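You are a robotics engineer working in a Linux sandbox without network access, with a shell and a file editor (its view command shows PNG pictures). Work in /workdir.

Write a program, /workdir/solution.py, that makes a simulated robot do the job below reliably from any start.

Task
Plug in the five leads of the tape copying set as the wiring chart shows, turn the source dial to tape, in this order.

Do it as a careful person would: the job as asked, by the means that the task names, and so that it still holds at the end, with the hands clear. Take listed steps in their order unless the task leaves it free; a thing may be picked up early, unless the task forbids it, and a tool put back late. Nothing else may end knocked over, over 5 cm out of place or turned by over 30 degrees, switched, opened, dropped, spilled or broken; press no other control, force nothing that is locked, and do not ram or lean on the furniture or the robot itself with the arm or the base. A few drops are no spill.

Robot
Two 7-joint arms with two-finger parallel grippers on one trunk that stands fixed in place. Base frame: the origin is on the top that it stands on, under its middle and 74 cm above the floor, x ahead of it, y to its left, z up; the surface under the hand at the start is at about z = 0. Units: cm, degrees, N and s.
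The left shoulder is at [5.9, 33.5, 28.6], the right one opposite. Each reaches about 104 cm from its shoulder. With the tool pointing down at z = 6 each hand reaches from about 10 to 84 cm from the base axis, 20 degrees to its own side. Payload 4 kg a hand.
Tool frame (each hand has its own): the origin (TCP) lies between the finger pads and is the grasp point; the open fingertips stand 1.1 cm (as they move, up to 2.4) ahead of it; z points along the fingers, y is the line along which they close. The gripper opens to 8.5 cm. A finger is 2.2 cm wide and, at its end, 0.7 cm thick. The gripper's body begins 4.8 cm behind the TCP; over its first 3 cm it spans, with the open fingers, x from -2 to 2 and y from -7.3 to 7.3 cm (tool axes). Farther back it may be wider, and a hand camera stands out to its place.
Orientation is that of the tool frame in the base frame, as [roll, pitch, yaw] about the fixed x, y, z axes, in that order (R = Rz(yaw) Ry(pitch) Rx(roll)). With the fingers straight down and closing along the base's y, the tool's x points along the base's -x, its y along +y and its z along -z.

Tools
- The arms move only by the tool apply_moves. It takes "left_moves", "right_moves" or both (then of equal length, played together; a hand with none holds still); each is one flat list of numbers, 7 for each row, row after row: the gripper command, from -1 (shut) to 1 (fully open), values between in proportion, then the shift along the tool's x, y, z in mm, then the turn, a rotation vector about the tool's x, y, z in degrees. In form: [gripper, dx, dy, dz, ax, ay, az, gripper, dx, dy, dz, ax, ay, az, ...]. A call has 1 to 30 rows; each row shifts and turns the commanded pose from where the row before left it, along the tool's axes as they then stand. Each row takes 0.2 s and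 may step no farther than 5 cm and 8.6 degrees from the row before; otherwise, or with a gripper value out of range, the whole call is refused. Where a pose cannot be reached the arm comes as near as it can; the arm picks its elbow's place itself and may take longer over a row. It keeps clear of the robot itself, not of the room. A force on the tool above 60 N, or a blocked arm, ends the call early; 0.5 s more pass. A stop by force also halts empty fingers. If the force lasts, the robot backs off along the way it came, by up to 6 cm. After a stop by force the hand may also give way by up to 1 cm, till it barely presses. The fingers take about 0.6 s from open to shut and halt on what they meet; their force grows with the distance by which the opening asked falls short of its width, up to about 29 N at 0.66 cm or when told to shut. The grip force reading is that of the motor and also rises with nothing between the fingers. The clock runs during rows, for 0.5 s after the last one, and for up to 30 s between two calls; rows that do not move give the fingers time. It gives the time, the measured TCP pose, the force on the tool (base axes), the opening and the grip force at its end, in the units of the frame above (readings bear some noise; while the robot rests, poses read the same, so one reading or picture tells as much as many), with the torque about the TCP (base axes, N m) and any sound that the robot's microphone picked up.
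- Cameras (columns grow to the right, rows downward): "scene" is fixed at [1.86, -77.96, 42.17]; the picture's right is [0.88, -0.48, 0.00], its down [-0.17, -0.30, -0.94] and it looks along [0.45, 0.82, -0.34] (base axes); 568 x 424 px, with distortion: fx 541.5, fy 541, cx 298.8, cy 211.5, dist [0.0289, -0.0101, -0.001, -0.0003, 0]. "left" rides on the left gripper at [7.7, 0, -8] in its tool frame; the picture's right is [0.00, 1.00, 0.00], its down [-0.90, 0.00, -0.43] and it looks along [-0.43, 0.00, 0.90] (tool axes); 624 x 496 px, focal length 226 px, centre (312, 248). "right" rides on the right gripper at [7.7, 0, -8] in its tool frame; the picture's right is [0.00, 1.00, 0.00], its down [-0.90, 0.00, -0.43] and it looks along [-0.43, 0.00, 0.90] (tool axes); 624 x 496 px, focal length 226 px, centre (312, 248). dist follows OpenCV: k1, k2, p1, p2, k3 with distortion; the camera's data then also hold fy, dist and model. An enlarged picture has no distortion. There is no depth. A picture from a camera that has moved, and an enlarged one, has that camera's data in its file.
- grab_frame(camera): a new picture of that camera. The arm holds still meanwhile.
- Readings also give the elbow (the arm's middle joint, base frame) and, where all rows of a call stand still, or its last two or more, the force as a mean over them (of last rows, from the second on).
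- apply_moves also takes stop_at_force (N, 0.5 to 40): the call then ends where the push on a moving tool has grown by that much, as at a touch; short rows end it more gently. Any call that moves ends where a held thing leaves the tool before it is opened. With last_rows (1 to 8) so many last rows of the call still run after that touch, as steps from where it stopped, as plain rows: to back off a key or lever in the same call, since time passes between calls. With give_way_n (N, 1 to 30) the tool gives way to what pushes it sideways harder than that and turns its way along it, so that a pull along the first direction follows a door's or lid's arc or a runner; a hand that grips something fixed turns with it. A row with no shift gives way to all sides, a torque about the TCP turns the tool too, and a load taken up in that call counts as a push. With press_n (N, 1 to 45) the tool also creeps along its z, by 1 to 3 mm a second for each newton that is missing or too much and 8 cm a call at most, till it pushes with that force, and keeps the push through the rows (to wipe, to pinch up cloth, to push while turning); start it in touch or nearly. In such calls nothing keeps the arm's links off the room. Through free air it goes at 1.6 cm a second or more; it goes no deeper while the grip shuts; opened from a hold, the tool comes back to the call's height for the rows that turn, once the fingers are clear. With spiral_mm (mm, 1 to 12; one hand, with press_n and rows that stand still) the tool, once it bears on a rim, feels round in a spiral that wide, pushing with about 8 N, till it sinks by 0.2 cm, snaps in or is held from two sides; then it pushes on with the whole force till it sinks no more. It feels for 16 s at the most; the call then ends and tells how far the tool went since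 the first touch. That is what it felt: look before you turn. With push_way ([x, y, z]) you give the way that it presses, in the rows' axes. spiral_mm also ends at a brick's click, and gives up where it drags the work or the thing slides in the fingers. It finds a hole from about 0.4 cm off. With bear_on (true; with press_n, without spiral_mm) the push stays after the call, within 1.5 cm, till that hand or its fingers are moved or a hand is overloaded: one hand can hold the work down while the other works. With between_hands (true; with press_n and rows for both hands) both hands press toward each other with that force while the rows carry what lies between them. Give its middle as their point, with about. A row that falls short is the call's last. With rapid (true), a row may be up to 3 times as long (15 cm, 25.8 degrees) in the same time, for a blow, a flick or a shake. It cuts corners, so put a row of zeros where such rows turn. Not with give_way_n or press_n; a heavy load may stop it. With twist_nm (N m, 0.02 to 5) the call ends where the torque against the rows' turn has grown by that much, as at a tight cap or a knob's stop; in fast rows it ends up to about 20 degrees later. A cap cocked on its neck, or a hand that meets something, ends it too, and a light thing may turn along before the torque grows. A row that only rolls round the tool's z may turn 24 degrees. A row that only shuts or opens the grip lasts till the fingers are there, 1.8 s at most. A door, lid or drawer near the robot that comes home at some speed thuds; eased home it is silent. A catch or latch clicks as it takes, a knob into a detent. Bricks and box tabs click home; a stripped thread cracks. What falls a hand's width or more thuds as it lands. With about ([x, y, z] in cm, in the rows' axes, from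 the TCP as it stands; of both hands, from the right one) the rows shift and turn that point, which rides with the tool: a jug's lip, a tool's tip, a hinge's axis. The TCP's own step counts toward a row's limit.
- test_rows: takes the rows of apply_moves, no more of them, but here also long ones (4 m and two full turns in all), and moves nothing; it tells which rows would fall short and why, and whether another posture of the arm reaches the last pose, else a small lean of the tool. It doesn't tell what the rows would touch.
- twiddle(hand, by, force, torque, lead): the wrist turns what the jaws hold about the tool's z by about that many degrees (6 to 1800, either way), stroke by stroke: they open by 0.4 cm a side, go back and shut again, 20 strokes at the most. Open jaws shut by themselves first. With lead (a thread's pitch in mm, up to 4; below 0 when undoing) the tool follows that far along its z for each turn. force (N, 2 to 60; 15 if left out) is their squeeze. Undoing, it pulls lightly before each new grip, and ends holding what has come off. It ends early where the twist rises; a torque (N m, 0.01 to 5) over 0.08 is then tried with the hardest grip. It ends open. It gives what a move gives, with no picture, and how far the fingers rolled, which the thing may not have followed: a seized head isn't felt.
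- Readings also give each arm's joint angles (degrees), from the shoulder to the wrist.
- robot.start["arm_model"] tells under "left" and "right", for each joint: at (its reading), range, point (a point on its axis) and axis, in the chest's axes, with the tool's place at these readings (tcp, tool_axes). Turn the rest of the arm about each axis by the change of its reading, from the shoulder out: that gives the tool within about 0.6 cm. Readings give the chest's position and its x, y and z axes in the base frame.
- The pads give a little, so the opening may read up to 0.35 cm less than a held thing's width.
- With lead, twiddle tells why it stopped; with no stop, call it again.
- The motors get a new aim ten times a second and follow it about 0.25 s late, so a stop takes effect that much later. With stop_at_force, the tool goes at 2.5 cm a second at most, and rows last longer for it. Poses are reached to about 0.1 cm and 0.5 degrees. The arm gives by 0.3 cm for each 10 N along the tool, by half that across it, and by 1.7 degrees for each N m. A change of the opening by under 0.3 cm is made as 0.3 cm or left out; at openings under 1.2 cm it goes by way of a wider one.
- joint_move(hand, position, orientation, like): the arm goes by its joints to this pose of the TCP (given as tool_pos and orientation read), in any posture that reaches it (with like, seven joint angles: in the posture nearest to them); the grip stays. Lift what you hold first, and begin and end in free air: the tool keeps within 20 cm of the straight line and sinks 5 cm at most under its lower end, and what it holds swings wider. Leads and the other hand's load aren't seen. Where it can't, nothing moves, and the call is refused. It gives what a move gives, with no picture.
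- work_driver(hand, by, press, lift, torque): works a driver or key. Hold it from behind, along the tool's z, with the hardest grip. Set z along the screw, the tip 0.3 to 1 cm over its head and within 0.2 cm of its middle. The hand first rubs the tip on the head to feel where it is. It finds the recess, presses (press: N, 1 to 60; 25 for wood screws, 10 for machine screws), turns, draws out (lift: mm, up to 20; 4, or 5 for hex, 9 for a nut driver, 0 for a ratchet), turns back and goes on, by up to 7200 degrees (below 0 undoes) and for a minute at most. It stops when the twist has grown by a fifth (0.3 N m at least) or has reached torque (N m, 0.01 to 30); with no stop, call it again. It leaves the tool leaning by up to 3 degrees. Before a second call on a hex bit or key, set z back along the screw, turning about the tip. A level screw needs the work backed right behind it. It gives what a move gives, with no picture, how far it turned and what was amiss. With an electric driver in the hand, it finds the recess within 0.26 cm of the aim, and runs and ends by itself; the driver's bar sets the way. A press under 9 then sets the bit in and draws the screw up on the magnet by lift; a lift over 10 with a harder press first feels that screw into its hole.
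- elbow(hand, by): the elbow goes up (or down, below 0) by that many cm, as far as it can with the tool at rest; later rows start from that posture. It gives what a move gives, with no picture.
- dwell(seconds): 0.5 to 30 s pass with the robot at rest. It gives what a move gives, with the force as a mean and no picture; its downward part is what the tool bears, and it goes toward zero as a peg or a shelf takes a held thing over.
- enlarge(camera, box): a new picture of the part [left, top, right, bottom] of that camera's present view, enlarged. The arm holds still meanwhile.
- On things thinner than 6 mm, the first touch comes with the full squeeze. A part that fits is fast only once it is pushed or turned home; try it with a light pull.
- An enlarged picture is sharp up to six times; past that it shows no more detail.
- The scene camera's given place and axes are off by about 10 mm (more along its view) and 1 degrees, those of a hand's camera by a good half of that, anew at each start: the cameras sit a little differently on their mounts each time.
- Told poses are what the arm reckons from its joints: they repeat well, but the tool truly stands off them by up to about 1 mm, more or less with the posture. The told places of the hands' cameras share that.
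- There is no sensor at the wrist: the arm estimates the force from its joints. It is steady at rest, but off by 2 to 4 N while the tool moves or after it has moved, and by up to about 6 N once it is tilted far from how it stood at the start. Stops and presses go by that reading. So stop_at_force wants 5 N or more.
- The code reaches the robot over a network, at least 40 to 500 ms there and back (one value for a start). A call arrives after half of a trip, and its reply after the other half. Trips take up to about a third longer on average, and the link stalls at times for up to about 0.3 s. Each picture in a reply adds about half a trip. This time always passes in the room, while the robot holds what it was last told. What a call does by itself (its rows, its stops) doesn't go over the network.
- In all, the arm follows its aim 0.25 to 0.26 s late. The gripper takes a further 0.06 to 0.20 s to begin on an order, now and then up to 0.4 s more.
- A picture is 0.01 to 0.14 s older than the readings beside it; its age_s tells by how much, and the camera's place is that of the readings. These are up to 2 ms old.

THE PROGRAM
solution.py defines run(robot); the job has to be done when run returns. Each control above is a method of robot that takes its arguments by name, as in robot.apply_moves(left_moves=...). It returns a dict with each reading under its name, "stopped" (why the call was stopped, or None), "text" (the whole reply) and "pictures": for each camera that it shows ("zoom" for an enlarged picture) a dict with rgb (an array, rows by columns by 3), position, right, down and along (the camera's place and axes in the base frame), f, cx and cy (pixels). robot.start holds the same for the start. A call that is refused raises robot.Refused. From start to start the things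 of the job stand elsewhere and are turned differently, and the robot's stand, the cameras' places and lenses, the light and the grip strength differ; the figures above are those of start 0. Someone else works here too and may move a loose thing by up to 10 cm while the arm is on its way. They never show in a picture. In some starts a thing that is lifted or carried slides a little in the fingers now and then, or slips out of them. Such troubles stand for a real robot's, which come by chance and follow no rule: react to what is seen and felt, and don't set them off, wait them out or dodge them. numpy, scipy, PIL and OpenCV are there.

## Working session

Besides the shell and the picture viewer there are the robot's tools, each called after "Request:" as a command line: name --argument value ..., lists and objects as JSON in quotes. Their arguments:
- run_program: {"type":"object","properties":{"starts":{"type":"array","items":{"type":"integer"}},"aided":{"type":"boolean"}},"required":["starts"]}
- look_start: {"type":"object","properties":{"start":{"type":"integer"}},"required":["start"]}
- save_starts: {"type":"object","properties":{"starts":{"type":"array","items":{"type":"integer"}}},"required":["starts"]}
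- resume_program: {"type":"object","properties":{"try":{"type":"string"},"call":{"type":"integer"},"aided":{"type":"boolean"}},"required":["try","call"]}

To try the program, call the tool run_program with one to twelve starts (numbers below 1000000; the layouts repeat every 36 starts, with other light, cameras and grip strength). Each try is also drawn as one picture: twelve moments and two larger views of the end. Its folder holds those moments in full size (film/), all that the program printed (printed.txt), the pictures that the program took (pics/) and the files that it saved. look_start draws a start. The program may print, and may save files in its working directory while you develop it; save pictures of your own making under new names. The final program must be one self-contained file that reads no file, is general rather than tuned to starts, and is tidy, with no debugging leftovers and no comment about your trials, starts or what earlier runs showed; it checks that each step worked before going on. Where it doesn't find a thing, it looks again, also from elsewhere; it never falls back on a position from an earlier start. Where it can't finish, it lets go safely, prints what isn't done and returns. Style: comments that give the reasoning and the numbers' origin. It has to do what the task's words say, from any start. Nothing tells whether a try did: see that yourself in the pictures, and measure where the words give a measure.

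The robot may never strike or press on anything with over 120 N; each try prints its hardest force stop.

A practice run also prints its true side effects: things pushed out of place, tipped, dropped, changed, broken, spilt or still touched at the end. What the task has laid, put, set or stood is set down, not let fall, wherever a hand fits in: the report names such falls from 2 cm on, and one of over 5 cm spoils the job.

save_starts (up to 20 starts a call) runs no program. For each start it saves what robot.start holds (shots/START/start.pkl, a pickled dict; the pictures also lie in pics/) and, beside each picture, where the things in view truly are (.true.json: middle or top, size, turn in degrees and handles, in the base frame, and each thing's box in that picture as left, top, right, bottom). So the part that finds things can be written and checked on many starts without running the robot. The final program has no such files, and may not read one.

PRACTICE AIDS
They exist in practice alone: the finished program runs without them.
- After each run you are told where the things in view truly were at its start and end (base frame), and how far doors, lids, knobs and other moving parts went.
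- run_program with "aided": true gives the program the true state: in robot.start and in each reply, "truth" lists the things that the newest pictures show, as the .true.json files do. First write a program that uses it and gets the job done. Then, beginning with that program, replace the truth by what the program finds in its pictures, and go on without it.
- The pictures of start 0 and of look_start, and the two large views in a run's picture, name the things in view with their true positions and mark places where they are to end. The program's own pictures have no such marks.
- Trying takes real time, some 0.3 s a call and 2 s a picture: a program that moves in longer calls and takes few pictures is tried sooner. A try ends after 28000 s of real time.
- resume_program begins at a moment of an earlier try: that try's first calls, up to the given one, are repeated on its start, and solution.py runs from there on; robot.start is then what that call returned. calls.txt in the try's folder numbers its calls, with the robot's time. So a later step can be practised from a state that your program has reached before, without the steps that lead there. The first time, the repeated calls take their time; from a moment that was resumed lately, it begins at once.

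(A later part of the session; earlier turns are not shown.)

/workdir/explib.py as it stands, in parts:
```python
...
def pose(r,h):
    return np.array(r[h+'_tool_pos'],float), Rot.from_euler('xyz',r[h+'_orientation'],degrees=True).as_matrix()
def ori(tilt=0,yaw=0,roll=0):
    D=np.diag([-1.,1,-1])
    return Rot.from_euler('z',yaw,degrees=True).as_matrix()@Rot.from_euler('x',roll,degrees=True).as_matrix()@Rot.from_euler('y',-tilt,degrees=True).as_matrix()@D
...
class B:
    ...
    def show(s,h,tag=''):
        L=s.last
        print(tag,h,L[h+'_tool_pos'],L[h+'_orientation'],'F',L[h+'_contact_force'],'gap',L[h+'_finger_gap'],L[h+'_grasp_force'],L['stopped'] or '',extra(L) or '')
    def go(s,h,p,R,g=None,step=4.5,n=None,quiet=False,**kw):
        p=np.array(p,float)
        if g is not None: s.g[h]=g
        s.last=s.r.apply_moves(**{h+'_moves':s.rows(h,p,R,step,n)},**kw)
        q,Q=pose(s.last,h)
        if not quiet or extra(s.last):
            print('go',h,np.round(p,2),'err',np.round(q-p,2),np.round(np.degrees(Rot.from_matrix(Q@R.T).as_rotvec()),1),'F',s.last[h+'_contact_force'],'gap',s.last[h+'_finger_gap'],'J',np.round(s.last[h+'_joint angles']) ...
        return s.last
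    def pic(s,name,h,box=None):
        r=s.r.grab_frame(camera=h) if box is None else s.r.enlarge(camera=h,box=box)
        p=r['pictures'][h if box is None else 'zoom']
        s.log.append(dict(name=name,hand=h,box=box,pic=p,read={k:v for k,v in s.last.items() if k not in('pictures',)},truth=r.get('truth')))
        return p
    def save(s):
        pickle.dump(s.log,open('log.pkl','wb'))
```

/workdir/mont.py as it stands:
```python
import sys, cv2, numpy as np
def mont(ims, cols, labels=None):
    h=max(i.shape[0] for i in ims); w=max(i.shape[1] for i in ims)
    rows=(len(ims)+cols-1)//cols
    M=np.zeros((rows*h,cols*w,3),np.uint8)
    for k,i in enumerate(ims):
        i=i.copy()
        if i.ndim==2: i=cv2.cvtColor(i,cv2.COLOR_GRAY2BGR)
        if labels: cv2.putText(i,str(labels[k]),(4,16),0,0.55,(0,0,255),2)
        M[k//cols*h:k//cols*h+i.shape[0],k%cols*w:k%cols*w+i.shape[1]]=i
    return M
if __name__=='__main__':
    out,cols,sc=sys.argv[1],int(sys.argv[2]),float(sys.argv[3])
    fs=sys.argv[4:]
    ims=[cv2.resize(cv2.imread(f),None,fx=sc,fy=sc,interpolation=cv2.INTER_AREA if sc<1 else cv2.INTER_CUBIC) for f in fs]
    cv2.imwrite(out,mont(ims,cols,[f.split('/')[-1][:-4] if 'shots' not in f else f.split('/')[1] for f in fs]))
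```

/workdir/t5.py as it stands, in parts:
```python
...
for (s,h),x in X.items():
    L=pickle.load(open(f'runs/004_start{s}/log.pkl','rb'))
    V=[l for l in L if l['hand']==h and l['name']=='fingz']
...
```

View /workdir/v/a.png

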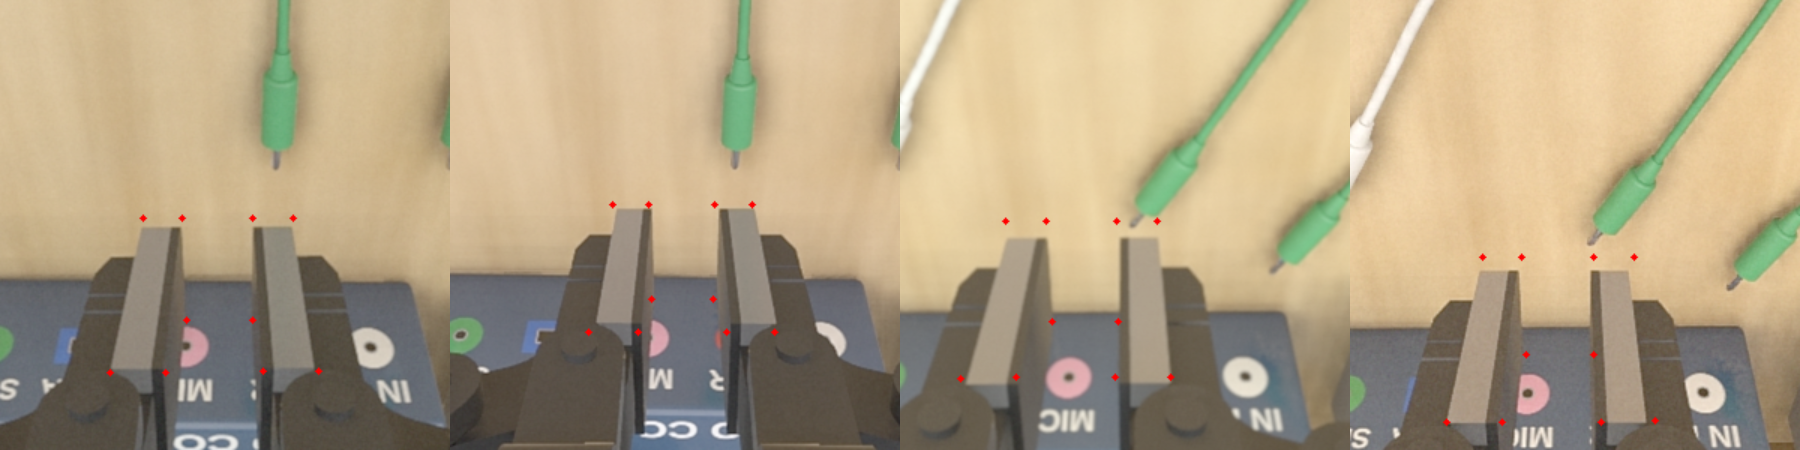

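```bash
cd /workdir; cat > vis.py <<'E'
import pickle, numpy as np, cv2
from explib import pose, Rot
from mont import mont
from scipy.optimize import least_squares
np.set_printoptions(precision=2,suppress=True,linewidth=170)
def camR(p): 
    M=np.stack([p['right'],p['down'],p['along']],1); u,_,v=np.linalg.svd(M); return u@v
class Cam:
    def __init__(s,c,x):
        x=np.array(x); R=camR(c); s.C=c['position']+R@x[:3]; s.R=R@Rot.from_rotvec(np.radians(x[3:6])).as_matrix(); s.f=c['f']; s.c=np.array([c['cx'],c['cy']])-.5; s.rgb=c['rgb']
    def proj(s,P):
        d=(np.array(P)-s.C)@s.R; return d[...,:2]/d[...,2:]*s.f+s.c
    def ray(s,uv):
        uv=np.array(uv,float); d=np.concatenate([(uv-s.c)/s.f,np.ones(uv.shape[:-1]+(1,))],-1)@s.R.T; return d/np.linalg.norm(d,axis=-1,keepdims=True)
    def sample(s,P):
        uv=s.proj(P).astype(np.float32); return cv2.remap(s.rgb,uv[...,0],uv[...,1],cv2.INTER_CUBIC)
def tri(Cs,ds):
    A=sum(np.eye(3)-np.outer(d,d) for d in ds); b=sum((np.eye(3)-np.outer(d,d))@c for c,d in zip(Cs,ds)); return np.linalg.solve(A,b)
E
cat > t6.py <<'E'
from vis import *
X={('0','left'):[ 0.213,0.313,0.118,-0.061,-0.173,0.278],('0','right'):[-0.004,0.6,-1.199,0.534,-0.533,0.179],('14','left'):[0.71,0.064,0.064,-0.354,0.296,0.335],('14','right'):[0.383,-0.428,-0.239,0.165,0.077,0.047]}
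s='0'
L=pickle.load(open(f'runs/004_start{s}/log.pkl','rb'))
cams=[Cam(l['pic'],X[s,l['hand']]) for l in L if l['name']=='cal']
# depth sweep over vertical planes: pick the x with best agreement for each y column
S=20
Y,Z=np.meshgrid(np.arange(36,-38,-1/S),np.arange(15,-1,-1/S))
use=[cams[i] for i in (3,5,9,14,16,20)]
out=[]
for x0 in (44.5,45.5):
    P=np.stack([0*Y+x0,Y,Z],-1)
    out.append(np.median([c.sample(P) for c in use],0).astype(np.uint8))
Xg,Yg=np.meshgrid(np.arange(60,42,-1/S),np.arange(36,-38,-1/S),indexing='ij')
for z0 in (6,7):
    out.append(np.median([c.sample(np.stack([Xg,Yg,0*Xg+z0],-1)) for c in [cams[i] for i in (0,1,2,8,11,12,13,19)]],0).astype(np.uint8))
im=np.vstack(out)[...,::-1].copy()
for y in range(35,-38,-5): cv2.putText(im,str(y),(int((36-y)*S),12),0,.45,(0,0,255),1); cv2.line(im,(int((36-y)*S),0),(int((36-y)*S),25),(0,0,255))
for k in (0,1):
  for z in range(0,15,1): cv2.line(im,(0,int((15-z)*S)+k*16*S),(20 if z%5 else 50,int((15-z)*S)+k*16*S),(0,0,255))
cv2.imwrite('v/a.png',im)
E
python3 t6.py
```

```text
(no output)
```

View /workdir/v/a.png

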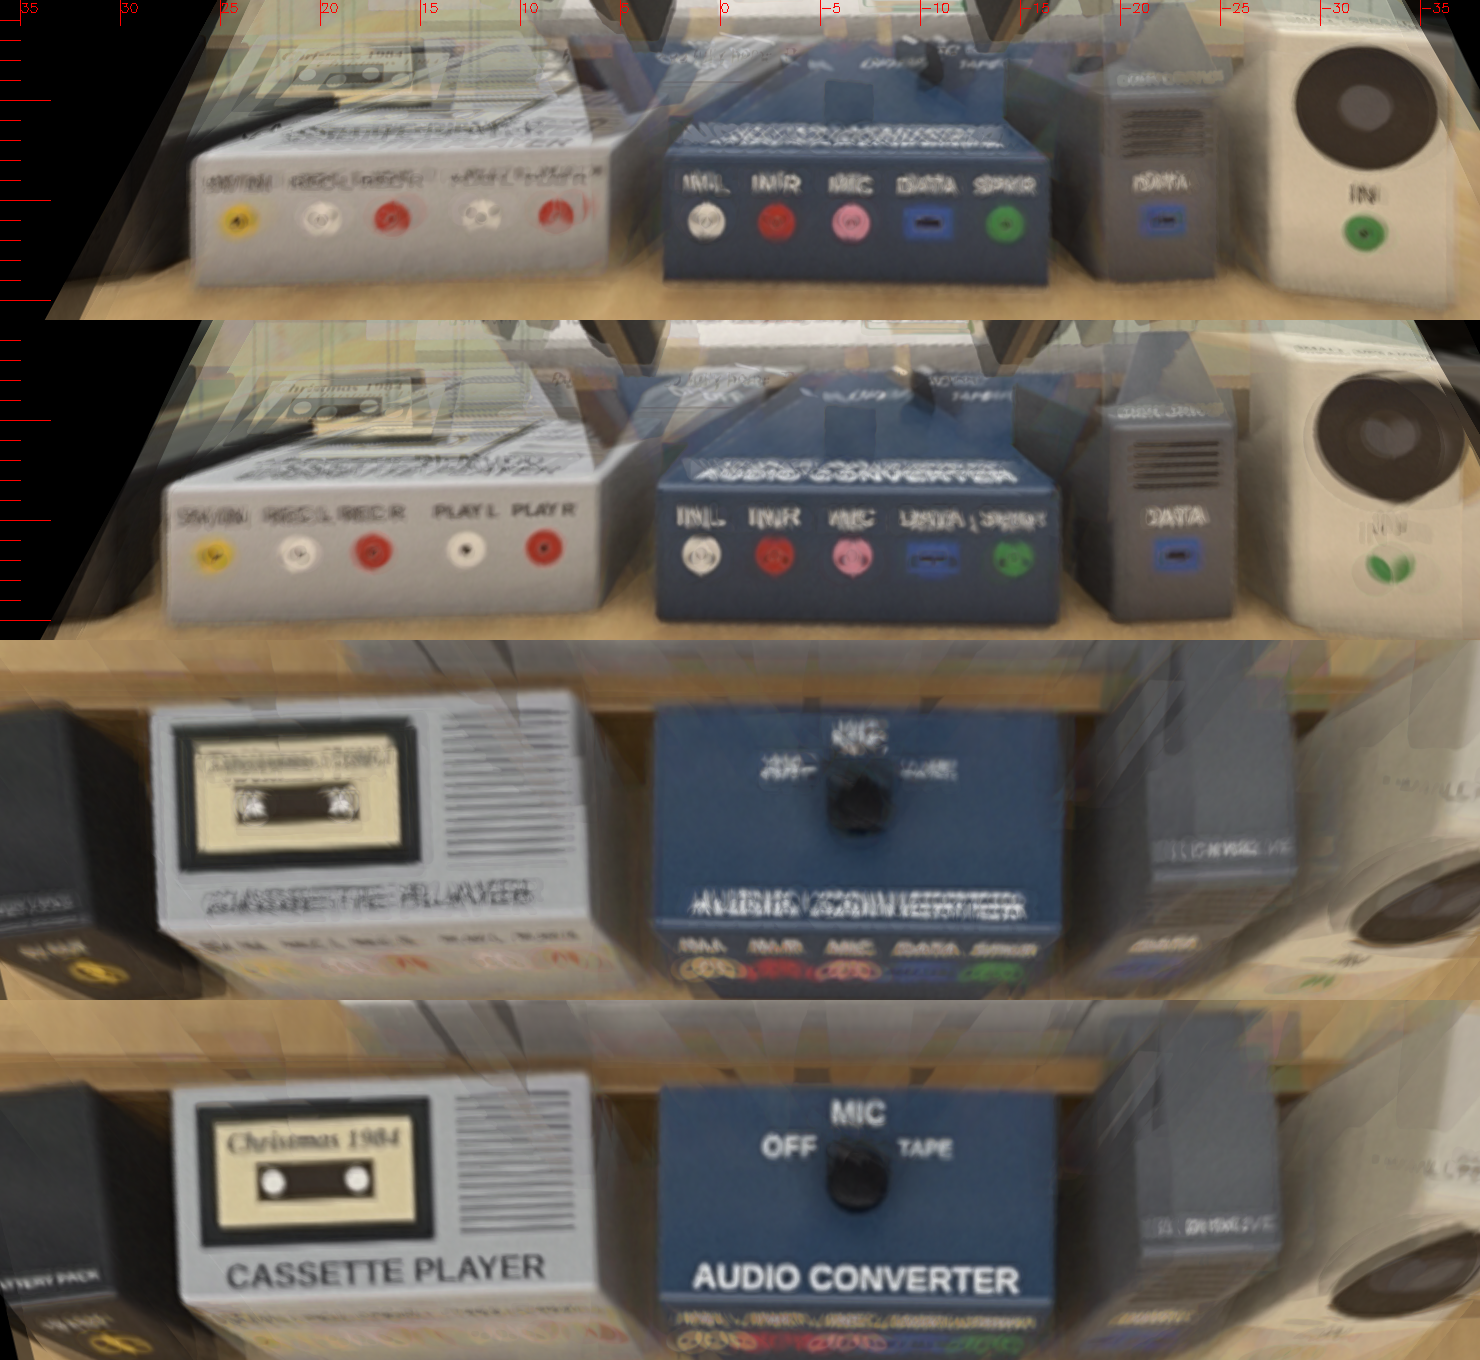

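```bash
cd /workdir; cat >> vis.py <<'E'
def outline(kind,x):
    if kind=='ring':
        a=np.linspace(0,2*np.pi,40,endpoint=False); n=np.c_[np.cos(a),np.sin(a)]; return n*x[4],n
    t=np.linspace(-.8,.8,10); w,h=x[4],x[5]; o=np.ones(10)
    return np.r_[np.c_[t*w,o*h],np.c_[t*w,-o*h],np.c_[o*w,t*h],np.c_[-o*w,t*h]],np.r_[np.c_[0*o,o],np.c_[0*o,-o],np.c_[o,0*o],np.c_[-o,0*o]]
def onface(x,q):
    a=np.radians(x[3]); return x[:3]+q[...,:1]*np.array([-np.sin(a),np.cos(a),0])+q[...,1:]*np.array([0,0,1.])
def fit_socket(cams,kind,x,spans=(.45,.3,.2,.2)):
    x=np.array(x,float)
    for span in spans:
        q,n=outline(kind,x); s=np.linspace(-span,span,41); obs=[]
        for c in cams:
            P=onface(x,q[:,None]+n[:,None]*s[None,:,None]); I=c.sample(P).astype(float)
            d=np.median(I[:,:6].reshape(-1,3),0)-np.median(I[:,-6:].reshape(-1,3),0)
            v=I@d/(d@d+1e-6); g=-np.gradient(cv2.GaussianBlur(v,(0,0),sigmaX=1.5,sigmaY=.01),axis=1)
            k=g.argmax(1); w=np.clip(g-.5*g.max(1,keepdims=True),0,None)*(abs(np.arange(41)-k[:,None])<8); e=(w*s).sum(1)/(w.sum(1)+1e-9)
            obs.append(c.ray(c.proj(onface(x,q+n*e[:,None]))))
        def res(y):
            a=np.radians(y[3]); N=np.array([np.cos(a),np.sin(a),0]); U=np.array([-np.sin(a),np.cos(a),0]); q2,n2=outline(kind,y); o=[]
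            for c,d in zip(cams,obs):
                P=c.C+d*(((y[:3]-c.C)@N)/(d@N))[:,None]-y[:3]; Q=np.c_[P@U,P[:,2]]
                o.append(np.linalg.norm(Q,axis=1)-y[4] if kind=='ring' else ((Q-q2)*n2).sum(1))
            return np.concatenate(o)
        r=least_squares(res,x,loss='cauchy',f_scale=.03); x=r.x
    return x,np.median(abs(r.fun))
E
cat > t7.py <<'E'
from vis import *
X={('0','left'):[ 0.213,0.313,0.118,-0.061,-0.173,0.278],('0','right'):[-0.004,0.6,-1.199,0.534,-0.533,0.179]}
L=pickle.load(open(f'runs/004_start0/log.pkl','rb'))
G=[('bat',44.5,33.5),('9v',45,24.9),('recl',45.2,20.8),('recr',45.3,17.2),('pl',45.5,12.7),('pr',45.6,8.8),('il',45.2,.9),('ir',45.2,-2.8),('mic',45.2,-6.6),('data',45.2,-10.6),('spkr',45.1,-14.5),('disk',45.4,-22.8),('sp',44.4,-32.1)]
for n,x,y in G:
  o=[]
  for h in ('left','right'):
    cams=[Cam(l['pic'],X['0',h]) for l in L if l['name']=='cal' and l['hand']==h]
    cams=[c for c in cams if np.linalg.norm(c.C-[x,y,3.5])<45 and c.C[0]<33 and 10<c.proj([x,y,3.5])[0]<610 and c.proj([x,y,3.5])[1]<290]
    if len(cams)<2: continue
    k='rect' if n in('data','disk') else 'ring'
    o.append((len(cams),*fit_socket(cams,k,[x,y,3.5,0,.95] if k=='ring' else [x,y,3.5,0,1.3,.9],(.55,.45,.35,.35))))
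  print(n,*[f'{a} {b} {c:.3f} |' for a,b,c in o])
E
python3 t7.py
```

```text
bat 2 [44.75 33.81  3.53  9.93  0.94] 0.031 | 2 [44.87 33.66  3.71  7.62  0.93] 0.012 |
9v 5 [44.86 24.59  3.63  3.95  0.86] 0.025 | 5 [45.05 24.65  3.65  3.84  0.86] 0.026 |
recl 6 [45.02 20.62  3.62  2.84  0.91] 0.019 | 6 [45.2  20.68  3.65  2.42  0.9 ] 0.020 |
recr 6 [45.16 17.11  3.63  3.26  0.85] 0.026 | 6 [45.32 17.17  3.63  2.03  0.87] 0.023 |
pl 6 [45.34 12.6   3.62  3.31  0.91] 0.017 | 7 [45.48 12.67  3.61  2.57  0.9 ] 0.018 |
pr 8 [45.45  8.81  3.64  2.85  0.85] 0.025 | 8 [45.62  8.89  3.61  2.48  0.87] 0.021 |
il 9 [44.95  0.79  3.63  0.02  0.94] 0.022 | 9 [45.09  0.88  3.58 -0.82  0.93] 0.020 |
ir 9 [44.9  -2.81  3.64  0.49  0.93] 0.028 | 9 [45.04 -2.72  3.57 -1.13  0.92] 0.030 |
mic 9 [44.87 -6.62  3.62 -0.75  0.94] 0.023 | 9 [44.98 -6.52  3.57 -1.02  0.92] 0.016 |
data 9 [ 44.84 -10.51   3.61  -0.42   1.23   0.84] 0.028 | 9 [ 44.93 -10.41   3.56  -1.14   1.22   0.83] 0.019 |
spkr 9 [ 44.79 -14.41   3.62  -0.98   0.92] 0.023 | 8 [ 44.87 -14.31   3.55  -0.99   0.91] 0.017 |
disk 8 [ 45.08 -22.67   3.62   1.86   1.22   0.87] 0.042 | 6 [ 45.16 -22.55   3.52   1.43   1.21   0.86] 0.027 |
sp 6 [ 44.25 -32.06   3.62  -8.21   0.88] 0.023 | 5 [ 44.32 -31.93   3.48  -8.55   0.88] 0.014 |
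```

```bash
cd /workdir; cat > exp2.py <<'E'
SOCK=dict(bat=(44.8,33.75,9),v9=(44.95,24.6,2.5),pl=(45.4,12.63,2.5),pr=(45.5,8.85,2.5),il=(45.0,.83,-.8),ir=(44.97,-2.77,-.8),data=(44.88,-10.46,-.8),spkr=(44.83,-14.36,-.8),disk=(45.1,-22.6,1.6),sp=(44.3,-32,-8.4))
PIN=dict(red=1.4,white=1.4,green=1.4,yellow=.9,blue=1.0)
def U(yaw): return np.array([np.cos(np.radians(yaw)),np.sin(np.radians(yaw)),0])
def grip(g): return g/4.26-1
def plugs(robot,col):
    T=[]
    for c in ('scene',):
        T+=robot.grab_frame(camera=c)['truth']
    T=T['things'] if isinstance(T,dict) else T
    return [t for t in T if t['name']==col+' plug']
def brief(P): return [(t['centre'],round(t['yaw']+90),t['tilt']) for t in P]
def pick(b,h,col,c,yaw,tilt=15):
    R=ori(tilt,yaw); u=U(yaw); L=3.7+PIN[col]
    front=np.array(c)+u*(L/2-PIN[col])
    T=front-u*1.55; T[2]=0.12+1.1*np.sin(np.radians(tilt))
    p=T-R[:,2]*2.25
    b.go(h,p+[0,0,10],R,g=grip(3.2),quiet=True)
    b.go(h,p+[0,0,1.5],R,quiet=True)
    b.go(h,p,R,n=3)
    b.go(h,p,R,g=-1,n=4)
    q,Q=pose(b.last,h)
    loc=Q.T@(front-q); ax=Q.T@u
    b.go(h,p+[0,0,5],R,n=4)
    return loc,ax
def aim(b,h,loc,s,d,tilt=15,off=(0,0)):
    R=ori(tilt,s[2]); u=U(s[2]); v=U(s[2]+90)
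    return np.array([s[0],s[1],3.6+off[1]])+v*off[0]-u*d-R@loc,R
def still(b,h,n,**kw):
    b.last=b.r.apply_moves(**{h+'_moves':[b.g[h],0,0,0,0,0,0]*n},**kw); b.show(h,'still')
E
cat explib.py exp2.py > solution.py; cat >> solution.py <<'E'
def run(robot):
    b=B(robot)
    b.go('right',[28,-56,32],ori(0,-70),quiet=True)
    h='left'
    b.go(h,[42,18,10],ori(0),g=grip(1.2),quiet=True)
    b.go(h,[40,18,3.2],ori(0),quiet=True)
    b.go(h,[40,18,1.5],ori(0),n=8,stop_at_force=6)
    b.go(h,[40,18,10],ori(0),quiet=True)
    P=plugs(robot,'yellow'); print(P[0])
    t=max(P,key=lambda t:t['centre'][1])
    loc,ax=pick(b,h,'yellow',t['centre'],t['yaw']+90)
    print(loc,ax,brief(plugs(robot,'yellow')))
    b.pic('held',h,[232,200,392,328])
    s=SOCK['bat']
    p,R=aim(b,h,loc,s,4); b.go(h,p+[0,0,3],R,step=2); b.go(h,p,R)
    print(brief(plugs(robot,'yellow')))
    b.pic('held',h,[232,200,392,328])
    p,R=aim(b,h,loc,s,1.3); b.go(h,p,R,n=3); b.go(h,p,R)
    print(brief(plugs(robot,'yellow')))
    b.pic('held',h,[232,200,392,328])
    for d in (1.0,.8,.6,.4,.2,0,-.2,-.4,-.6):
        p,R=aim(b,h,loc,s,d); b.go(h,p,R,n=1)
        print(brief(plugs(robot,'yellow')))
    still(b,h,5,press_n=25,push_way=[float(x) for x in ax])
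    print(brief(plugs(robot,'yellow')))
    b.pic('held',h,[232,200,392,328])
    b.g[h]=grip(2.6); still(b,h,3)
    p,R=pose(b.last,h); b.go(h,p+[-1,0,8],R)
    b.pic('after',h)
    b.save()
E
```

```text
(no output)
```

Request:
run_program --starts '[0]' --aided true

```text
start 0: the program ran to its end; ended at 42 s after 45 calls; force stops 0; side effects: none; picture: runs/005_start0/film.png
truly, at the start (base frame, cm): red lead middle [22.2, 26.8, 0.3]; red plug middle [34.3, 28.5, 0.6], turned -97.0 degrees; red plug middle [33.6, 22.2, 0.6], turned -97.0 degrees; yellow lead middle [22.0, 9.1, 0.3]; yellow plug middle [32.3, 15.4, 0.6], turned -74.0 degrees; yellow plug middle [34.1, 9.2, 0.6], turned -74.0 degrees; green lead middle [23.7, 0.2, 0.3]; green plug middle [35.6, 3.3, 0.6], turned -90.0 degrees; green plug middle [35.6, -3.1, 0.6], turned -90.0 degrees; white lead middle [27.1, -20.0, 0.2]; white plug middle [37.9, -17.0, 0.6], turned -75.0 degrees; white plug middle [39.5, -23.2, 0.6], turned -75.0 degrees; blue lead middle [21.0, -26.3, 0.3]; blue plug middle [32.8, -23.9, 0.5], turned -94.0 degrees; blue plug middle [32.3, -30.3, 0.5], turned -94.0 degrees; source dial middle [50.8, -6.9, 8.1], turned to 0.0 degrees (shut 0.0, open 120.0)
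truly, at the end (base frame, cm): red lead middle [22.2, 26.8, 0.3]; red plug middle [34.3, 28.5, 0.6], turned -97.0 degrees; red plug middle [33.6, 22.2, 0.6], turned -97.0 degrees; yellow lead middle [31.4, 25.5, 1.3]; yellow plug middle [45.4, 33.9, 3.7], turned -81.0 degrees; yellow plug middle [35.2, 9.6, 0.6], turned -147.0 degrees; green lead middle [23.7, 0.2, 0.3]; green plug middle [35.6, 3.3, 0.6], turned -90.0 degrees; green plug middle [35.6, -3.1, 0.6], turned -90.0 degrees; white lead middle [27.1, -20.0, 0.2]; white plug middle [37.9, -17.0, 0.6], turned -75.0 degrees; white plug middle [39.5, -23.2, 0.6], turned -75.0 degrees; blue lead middle [21.0, -26.3, 0.3]; blue plug middle [32.8, -23.9, 0.5], turned -94.0 degrees; blue plug middle [32.3, -30.3, 0.5], turned -94.0 degrees; source dial middle [50.8, -6.9, 8.1], turned to 0.0 degrees (shut 0.0, open 120.0)
truly, parts that move: source dial turns from 0 (shut) to 120 (open) degrees: 0 at the start, 0 to 0 on the way, 0 at the end
J [ 18  27  19 142  63  -6 106]  
[([39.5, 32.9, 3.6], 9, 90), ([35.1, 9.4, 0.6], -47, 90)]
go left [41.48 33.17  5.64] err [-0.04  0.01 -0.  ] [ 0.1 -0.1 -0.1] F [-0.4, -1.5, -2.7] gap 1.2 J [  6  28   5 138  67   0 103]  
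go left [41.48 33.17  5.64] err [-0.06  0.    0.02] [ 0.1 -0.1 -0.1] F [-0.4, -1.6, -2.3] gap 1.2 J [  6  27   6 138  67   0 103]  
[([42.1, 33.3, 3.6], 9, 90), ([35.1, 9.5, 0.6], -49, 90)]
go left [41.78 33.22  5.64] err [ 0.03 -0.06  0.09] [-0.4  0.   0.3] F [-1.8, -1.5, 0.9] gap 1.2 J [  2  28   0 137  66   3 103]  
[([42.5, 33.3, 3.7], 9, 87), ([35.1, 9.5, 0.6], -50, 90)]
go left [41.98 33.25  5.64] err [-0.07 -0.06  0.03] [ 0.2  0.  -0.3] F [-2.5, -3.1, 3.0] gap 1.2 J [  3  28   1 137  67   3 103]  
[([42.6, 33.3, 3.6], 8, 89), ([35.1, 9.5, 0.6], -50, 90)]
go left [42.17 33.28  5.64] err [-0.12 -0.07  0.03] [ 0.1  0.  -0.1] F [-4.6, -3.3, 3.4] gap 1.2 J [  2  28   0 136  66   3 103]  
[([42.7, 33.3, 3.6], 9, 89), ([35.1, 9.5, 0.6], -50, 90)]
go left [42.37 33.31  5.64] err [-0.16 -0.08 -0.07] [-0.1  0.2  0.1] F [-7.1, -4.3, 3.8] gap 1.2 J [  1  28  -1 136  66   4 104]  
[([42.8, 33.3, 3.5], 9, 93), ([35.1, 9.5, 0.6], -51, 90)]
go left [42.57 33.34  5.64] err [-0.28 -0.08 -0.08] [-0.2  0.5 -0. ] F [-11.0, -5.0, 4.8] gap 1.2 J [ -2  28  -4 135  65   5 105]  
[([42.9, 33.4, 3.5], 9, 93), ([35.1, 9.5, 0.6], -51, 90)]
go left [42.77 33.37  5.64] err [-0.16  0.13 -0.13] [0.2 0.3 0.3] F [-11.5, -4.0, 3.9] gap 1.2 J [ -1  28  -3 135  66   5 104]  
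[([43.2, 33.6, 3.4], 9, 95), ([35.1, 9.5, 0.6], -52, 90)]
go left [42.96 33.4   5.64] err [ 0.36  0.27 -0.13] [ 0.3 -0.1  0.4] F [-6.6, 0.4, -1.7] gap 1.2 J [ -1  29  -3 134  66   5 104]  
[([43.9, 33.8, 3.4], 9, 95), ([35.2, 9.6, 0.6], -54, 90)]
go left [43.16 33.43  5.64] err [ 0.19 -0.05 -0.03] [-0.1 -0.4 -0.1] F [-3.4, -0.5, -5.2] gap 1.2 J [ -1  29  -3 134  66   4 104]  
[([44.0, 33.5, 3.5], 9, 92), ([35.2, 9.6, 0.6], -54, 90)]
go left [43.36 33.47  5.64] err [ 0.03 -0.03  0.11] [-0.2  0.1 -0.1] F [-3.4, -0.9, -5.6] gap 1.2 J [ -5  29  -8 134  64   7 106]  
[([44.0, 33.5, 3.7], 9, 90), ([35.1, 9.5, 0.6], -54, 90)]
still left [44.85, 33.83, 5.75] [179.9, 14.3, -170.9] F [-16.1, -0.4, 1.5] gap 1.2 28.8  ['heard: snap']
[([45.4, 33.9, 3.7], 9, 88), ([35.2, 9.6, 0.6], -57, 90)]
still left [44.85, 33.84, 5.75] [179.9, 14.3, -171.0] F [0.2, -0.4, -1.0] gap 2.56 0.1  
go left [43.85 33.84 13.75] err [ 0.76 -0.03  0.27] [-0.  -1.2 -0.5] F [0.5, -0.3, -0.2] gap 2.56 J [-32  21 -40 126  40  28 132]
```

```bash
cd /workdir; head -14 runs/005_start0/printed.txt | cut -c1-260; python3 mont.py v/a.png 3 0.8 $(ls runs/005_start0/pics/*zoom.png) $(ls runs/005_start0/pics/*left.png | tail -1) $(ls runs/005_start0/pics/*scene.png | tail -1)
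```

```text
go left [40.  18.   1.5] err [0.06 0.03 0.94] [-0.1 -0.1  0.1] F [0.8, -1.1, -0.7] gap 1.2 J [  4  40 -27 120  38  28 120] stopped in row 7 (left hand): the force on the tool changed by as much as was asked; the commanded pose now lies on the row's line, as fa
{'name': 'yellow plug', 'centre': [32.3, 15.4, 0.6], 'size': [1.2, 1.2, 4.6], 'yaw': -74.0, 'tilt': 90, 'foot_top_z': [0.0, 1.2]}
go left [31.6  15.2   2.58] err [0.07 0.   0.02] [ 0.3  0.2 -0.1] F [-0.5, -1.6, -0.5] gap 3.2 J [ 64  35  22 140  59   1  58]  
go left [31.6  15.2   2.58] err [ 0.07 -0.04  0.06] [ 0.2 -0.  -0.1] F [1.1, -0.3, 2.8] gap 1.2 J [ 65  35  22 140  59   1  58]  
go left [31.6  15.2   7.58] err [-0.05  0.02  0.05] [-0.2  0.   0.3] F [-0.9, -0.7, -1.6] gap 1.2 J [ 48  23   0 138  48  18  70]  
[-1.46858218  0.05552351  2.50941775] [-0.96546675  0.00258131  0.26051352] [([32.2, 15.4, 5.5], 17, 90), ([34.1, 9.1, 0.6], 16, 90)]
go left [38.82 32.75  8.64] err [-0.03  0.02 -0.16] [-0.3  0.1 -0.1] F [0.3, -0.4, -1.2] gap 1.2 J [ -6  21 -12 140  56   8 112]  
go left [38.82 32.75  5.64] err [ 0.08 -0.01  0.02] [ 0.1 -0.1 -0.2] F [-0.2, 0.3, -1.7] gap 1.2 J [ 18  27  19 142  63  -6 106]  
[([39.5, 32.9, 3.6], 9, 90), ([35.1, 9.4, 0.6], -47, 90)]
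go left [41.48 33.17  5.64] err [-0.04  0.01 -0.  ] [ 0.1 -0.1 -0.1] F [-0.4, -1.5, -2.7] gap 1.2 J [  6  28   5 138  67   0 103]  
go left [41.48 33.17  5.64] err [-0.06  0.    0.02] [ 0.1 -0.1 -0.1] F [-0.4, -1.6, -2.3] gap 1.2 J [  6  27   6 138  67   0 103]  
[([42.1, 33.3, 3.6], 9, 90), ([35.1, 9.5, 0.6], -49, 90)]
go left [41.78 33.22  5.64] err [ 0.03 -0.06  0.09] [-0.4  0.   0.3] F [-1.8, -1.5, 0.9] gap 1.2 J [  2  28   0 137  66   3 103]  
[([42.5, 33.3, 3.7], 9, 87), ([35.1, 9.5, 0.6], -50, 90)]
```

View /workdir/v/a.png

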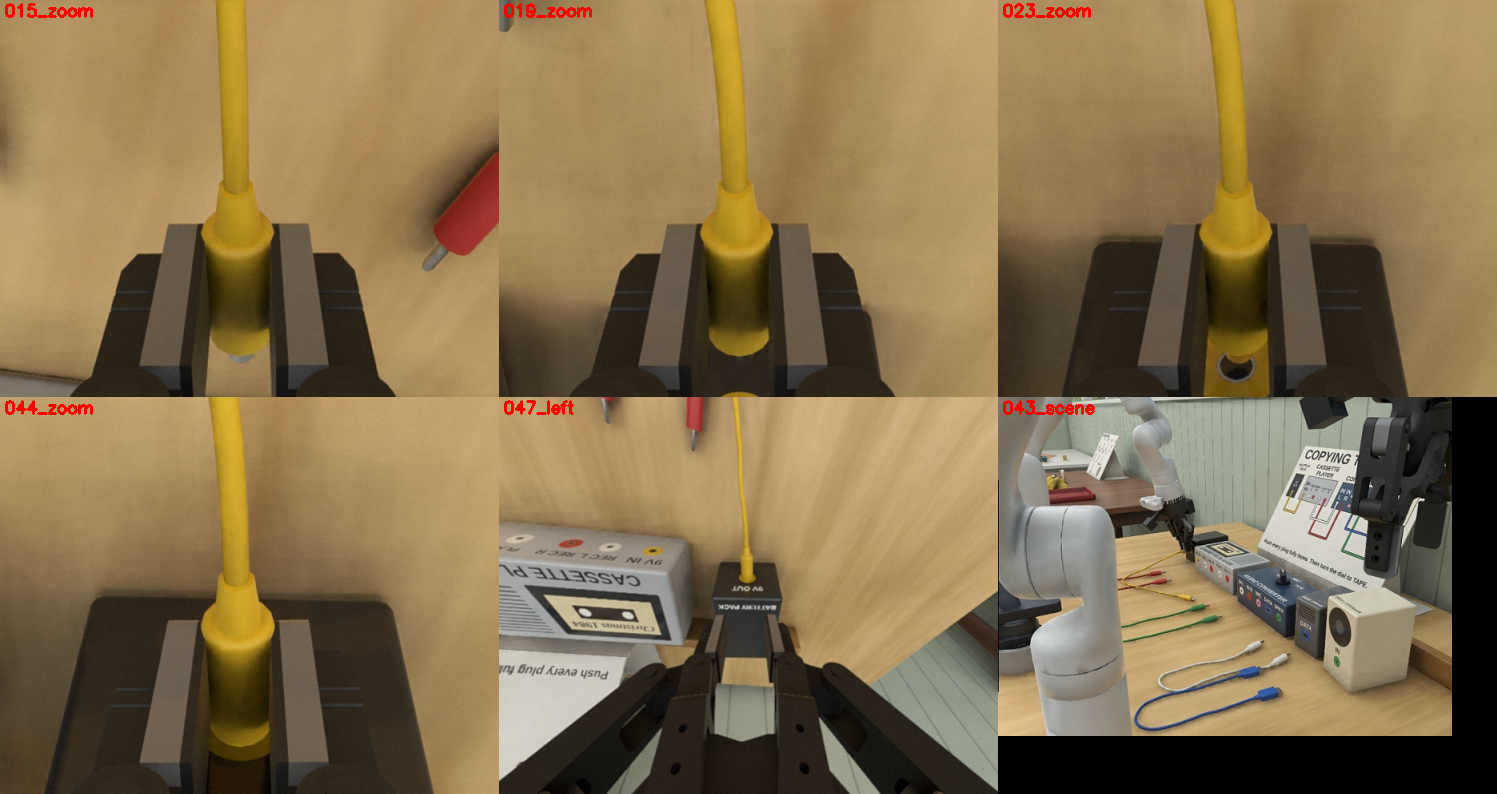

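```bash
cd /workdir; cat > t8.py <<'E'
from vis import *
import json
D={}; BG=[]
for s in range(36):
    d=pickle.load(open(f'shots/{s}/start.pkl','rb'))
    for h in ('left','right'):
        rgb=d['pictures'][h]['rgb']; lin=np.log(cv2.GaussianBlur(rgb.astype(np.float32),(0,0),.8)+4)
        bg=np.log(cv2.medianBlur(rgb,51).astype(np.float32)+4)
        for t in json.load(open(f'shots/{s}/pics/000_{h}.true.json'))['things']:
            if not t['name'].endswith('plug'): continue
            l,tp,r,b=t['box']
            if tp<3 or l<3 or r>620 or t['centre'][0]>38: continue
            u,v=(l+r)//2,(tp+b)//2
            D.setdefault(t['name'],[]).append(np.r_[lin[v,u]-bg[v,u],rgb[v,u]]); BG.append(np.exp(bg[v,u])-4)
for k,v in D.items():
    v=np.array(v); f=np.c_[v[:,0]-v[:,1],v[:,2]-v[:,1],v[:,1],v[:,3:]]
    print(k,len(v)); print(np.percentile(f,[0,5,50,95,100],axis=0).T[:3].ravel(),np.median(f[:,3:],0))
BG=np.array(BG); print(np.percentile(np.c_[BG,np.log(BG[:,0]/BG[:,1]),np.log(BG[:,2]/BG[:,1])],[0,5,50,95,100],axis=0))
E
python3 t8.py
```

```text
Traceback (most recent call last):
  File "/workdir/t8.py", line 11, in <module>
    l,tp,r,b=t['box']
             ~^^^^^^^
KeyError: 'box'
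```

```bash
cd /workdir; sed -i "s/if not t\['name'\].endswith('plug'): continue/if not t['name'].endswith('plug') or 'box' not in t: continue/" t8.py; python3 t8.py
```

```text
red plug 85
[ 0.53  0.58  0.68  0.88  0.92  0.19  0.21  0.25  0.29  0.31 -1.17 -1.09 -0.74 -0.61 -0.57] [187.  77.  71.]
yellow plug 108
[-0.08 -0.03  0.    0.02  0.02 -0.82 -0.74 -0.56 -0.47 -0.39 -0.04  0.01  0.1   0.17  0.19] [226. 183.  72.]
green plug 96
[-0.84 -0.81 -0.73 -0.65 -0.62 -0.19 -0.16 -0.1  -0.06 -0.05 -0.24 -0.18 -0.08 -0.01  0.03] [ 84. 148.  92.]
white plug 92
[-0.19 -0.18 -0.16 -0.14 -0.1   0.23  0.24  0.3   0.33  0.34  0.1   0.17  0.31  0.36  0.4 ] [227.  219.5 209. ]
blue plug 118
[-0.62 -0.59 -0.53 -0.44 -0.38  0.65  0.72  0.82  0.9   0.93 -0.56 -0.53 -0.46 -0.38 -0.3 ] [ 69.  101.5 169. ]
[[155.   123.    79.     0.09  -0.49]
 [165.8  136.    90.     0.12  -0.44]
 [197.   161.   113.     0.2   -0.36]
 [226.   188.1  143.1    0.26  -0.25]
 [255.   232.   172.     0.31  -0.18]]
```

```bash
mkdir -p /workdir/src; cd /workdir; cat > src/a_base.py <<'E'
import itertools
from dataclasses import dataclass

import cv2
import numpy as np
from scipy.optimize import least_squares
from scipy.spatial.transform import Rotation

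UP = np.array([0.0, 0.0, 1.0])


class Trouble(Exception):
    """A step did not come out as planned."""


def heading(yaw):
    """The level unit vector that points yaw degrees left of straight ahead."""
    return np.array([np.cos(np.radians(yaw)), np.sin(np.radians(yaw)), 0.0])


def wrapped(angle):
    return (angle + 180.0) % 360.0 - 180.0


def turned(degrees):
    """The rotation matrix of a rotation vector."""
    return Rotation.from_rotvec(degrees, degrees=True).as_matrix()


def tool_axes(yaw, tilt=0.0, roll=0.0):
    """The tool with its fingers down, leaning forward by tilt, its camera behind it as seen along yaw."""
    return turned([0, 0, yaw]) @ turned([roll, 0, 0]) @ turned([0, -tilt, 0]) @ np.diag([-1.0, 1.0, -1.0])


class View:
    """A picture with the pose of its camera, corrected by mount (shift in cm and turn in degrees, camera axes)."""

    def __init__(self, picture, mount):
        self.picture = picture
        self.rgb = np.ascontiguousarray(picture["rgb"], dtype=np.uint8)
        told = Rotation.from_matrix(np.stack([picture[k] for k in ("right", "down", "along")], 1)).as_matrix()
        self.eye = np.asarray(picture["position"], float) + told @ mount[:3]
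        self.axes = told @ turned(mount[3:])
        self.f = picture["f"]
        self.centre = np.array([picture["cx"], picture["cy"]]) - 0.5  # OpenCV counts from a pixel's middle

    def project(self, points):
        local = (np.asarray(points, float) - self.eye) @ self.axes
        return local[..., :2] / np.maximum(local[..., 2:], 1e-3) * self.f + self.centre

    def rays(self, pixels):
        flat = (np.asarray(pixels, float) - self.centre) / self.f
        rays = np.concatenate([flat, np.ones_like(flat[..., :1])], -1) @ self.axes.T
        return rays / np.linalg.norm(rays, axis=-1, keepdims=True)

    def sees(self, points, margin=2):
        pixels = self.project(points)
        return np.all((pixels > margin) & (pixels < np.array(self.rgb.shape[1::-1]) - 1 - margin), axis=-1)

    def sample(self, points, image=None):
        """The picture's values at a two-dimensional array of points."""
        pixels = np.clip(self.project(points), -1e4, 1e4).astype(np.float32)
        image = self.rgb.astype(np.float32) if image is None else image
        return cv2.remap(image, pixels[..., 0], pixels[..., 1], cv2.INTER_LINEAR, borderMode=cv2.BORDER_REPLICATE)
E
cat > src/b_arm.py <<'E'


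# ---------------------------------------------------------------- the arms

FULL_GAP = 8.52
WRIST = 31.0  # from the TCP back to the wrist's joint, from the arm's model
CAMERA_AT = np.array([7.7, 0.0, -8.05])  # the hand camera's nominal place and axes in the tool frame
CAMERA_AXES = np.array([[0.0, 1.0, 0.0], [-0.9031, 0.0, -0.4294], [-0.4294, 0.0, 0.9031]]).T
PICTURE = np.array([624.0, 496.0])
FOCAL = 226.3


class Arm:
    """One arm with its gripper and camera. Poses are a TCP position and the tool's axes as columns."""

    def __init__(self, robot, name, readings):
        self.robot, self.name, self.readings = robot, name, readings
        self.side = 1 if name == "left" else -1
        self.shoulder = np.array([6.0, 33.0 * self.side, 28.6])
        self.opening = FULL_GAP
        self.mount = np.zeros(6)
        self.parked = False

    def read(self, what):
        return self.readings[f"{self.name}_{what}"]

    @property
    def place(self):
        return np.array(self.read("tool_pos"), float)

    @property
    def axes(self):
        return Rotation.from_euler("xyz", self.read("orientation"), degrees=True).as_matrix()

    def call(self, control, **arguments):
        try:
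            reply = getattr(self.robot, control)(**arguments)
        except self.robot.Refused as refusal:
            raise Trouble(f"{control} was refused: {refusal}") from None
        self.readings.update(reply)
        return reply

    def rows(self, poses, step=4.0, turn=8.0, least=1):
        """Rows along straight lines from the measured pose through the given poses."""
        place, axes = self.place, self.axes
        rows = []
        for goal, goal_axes in poses:
            shift = np.asarray(goal, float) - place
            spin = Rotation.from_matrix(axes.T @ goal_axes).as_rotvec(degrees=True)
            count = max(least, int(np.ceil(max(np.linalg.norm(shift) / step, np.linalg.norm(spin) / turn))))
            for _ in range(count):
                rows.append([self.opening / FULL_GAP * 2 - 1, *(axes.T @ shift * 10 / count), *(spin / count)])
                axes = axes @ turned(spin / count)
            place = place + shift
        return rows

    def play(self, rows, **options):
        self.parked = False
        for first in range(0, len(rows), 30):
            moves = [float(value) for row in rows[first:first + 30] for value in row]
            reply = self.call("apply_moves", **{f"{self.name}_moves": moves}, **options)
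            if reply["stopped"]:
                break
        return reply

    def move(self, *poses, step=4.0, least=1, **options):
        """Go through the poses; it is trouble if the last one is not reached."""
        reply = self.play(self.rows(poses, step, least=least), **options)
        miss = np.linalg.norm(self.place - poses[-1][0])
        if reply["stopped"] or miss > 0.6:
            raise Trouble(f"the {self.name} hand ended {miss:.1f} cm off its goal ({reply['stopped'] or 'out of reach'})")

    def set_opening(self, opening):
        self.opening = opening
        return self.play([[opening / FULL_GAP * 2 - 1, 0, 0, 0, 0, 0, 0]] * 2)

    def stretch(self, place, axes):
        """The wrist's distance from the shoulder, the angle by which it lies inward, and about where joint 7 is."""
        reach = np.asarray(place) - WRIST * axes[:, 2] - self.shoulder
        inward = np.degrees(np.arctan2(-self.side * reach[1], reach[0]))
        yaw = np.degrees(np.arctan2(-axes[0, 1], axes[1, 1]))
        return np.linalg.norm(reach), inward, 165.0 - inward - self.side * yaw

    def jump(self, place, axes):
        """Go by the joints to a pose high in free air, into the posture with the elbow up and outward."""
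        _, inward, roll = self.stretch(place, axes)
        like = [inward - 30, 30, -45, 100, 25, 60, min(roll, 160) if roll < 200 else roll - 360]
        self.parked = False
        reply = self.call("joint_move", hand=self.name, position=[float(v) for v in place], like=[float(v) for v in like],
                          orientation=Rotation.from_matrix(axes).as_euler("xyz", degrees=True).tolist())
        if reply["stopped"]:
            raise Trouble(reply["stopped"])

    def park(self):
        """Stand out to the own side, where the other arm can work the whole row."""
        if not self.parked:
            self.jump([32, 60 * self.side, 28], tool_axes(75 * self.side))
            self.parked = True

    def camera_pose(self, place, axes):
        """Where the camera is, and its axes, with the tool in this pose."""
        told = axes @ CAMERA_AXES
        return place + axes @ CAMERA_AT + told @ self.mount[:3], told @ turned(self.mount[3:])

    def tool_seen(self, view):
        """The tool's pose by a picture's camera data, which are steadier than the tool's own readings."""
        axes = view.axes @ turned(self.mount[3:]).T @ CAMERA_AXES.T
        return view.eye - self.camera_pose(np.zeros(3), axes)[0], axes

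    def look(self, at=None, zoom=1.0):
        """A picture, or an enlarged part of it about a point."""
        if at is None:
            return View(self.robot.grab_frame(camera=self.name)["pictures"][self.name], self.mount)
        eye, axes = self.camera_pose(self.place, self.axes)
        local = (np.asarray(at) - eye) @ axes
        half = PICTURE / 2 / zoom
        middle = np.clip(PICTURE / 2 + FOCAL * local[:2] / max(local[2], 1.0), half, PICTURE - half)
        box = [int(round(v)) for v in (*(middle - half), *(middle + half))]
        return View(self.robot.enlarge(camera=self.name, box=box)["pictures"]["zoom"], self.mount)
E
cat > src/rec.py <<'E'


class Recorder:
    def __init__(self, robot):
        self._robot, self.start, self.Refused, self.log = robot, robot.start, robot.Refused, []
    def __getattr__(self, name):
        f = getattr(self._robot, name)
        def call(**kw):
            try:
                r = f(**kw)
            except self.Refused as e:
                self.log.append((name, kw, str(e))); raise
            self.log.append((name, kw, dict(r)))
            return r
        return call
    def save(self):
        import pickle
        pickle.dump((dict(self.start), self.log), open('log.pkl', 'wb'))
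E
cat > src/x_collect.py <<'E'
def run(robot):
    robot = Recorder(robot)
    try:
        rd = dict(robot.start)
        arms = [Arm(robot, n, rd) for n in ('left', 'right')]
        for a in arms: a.park()
        for a in arms:
            s = a.side
            a.jump([34, 0, 38], tool_axes(0))
            for y in (-24, 24): a.look([31, y, 0], 2)
            for x, y, z, yaw, tilt, roll in ((45, 0, 24, 0, -10, 0), (42, -4, 24, 75, 0, 0), (35, -16, 18, 35, 30, 0), (34, -14, 24, 0, 20, 0), (36, -4, 18, 0, 20, -25), (36, -4, 16, 0, 45, 0), (36, 10, 19, -30, 25, 0), (34, 8, 24, 0, 20, 0)):
                a.move(([x, s * y - 5, z], tool_axes(s * yaw, tilt, s * roll)))
                a.look()
            a.move(([28, 0, 14], tool_axes(0)))
            for g in (FULL_GAP, 2.0):
                a.set_opening(g)
                a.look(a.place + a.axes[:, 2] * 2, 2.5 if g > 5 else 5)
            a.opening = FULL_GAP
            a.move(([34, 0, 28], tool_axes(0)))
            a.park()
    finally:
        robot.save()
E
cat src/a_base.py src/b_arm.py src/rec.py src/x_collect.py > solution.py
```

```text
(no output)
```

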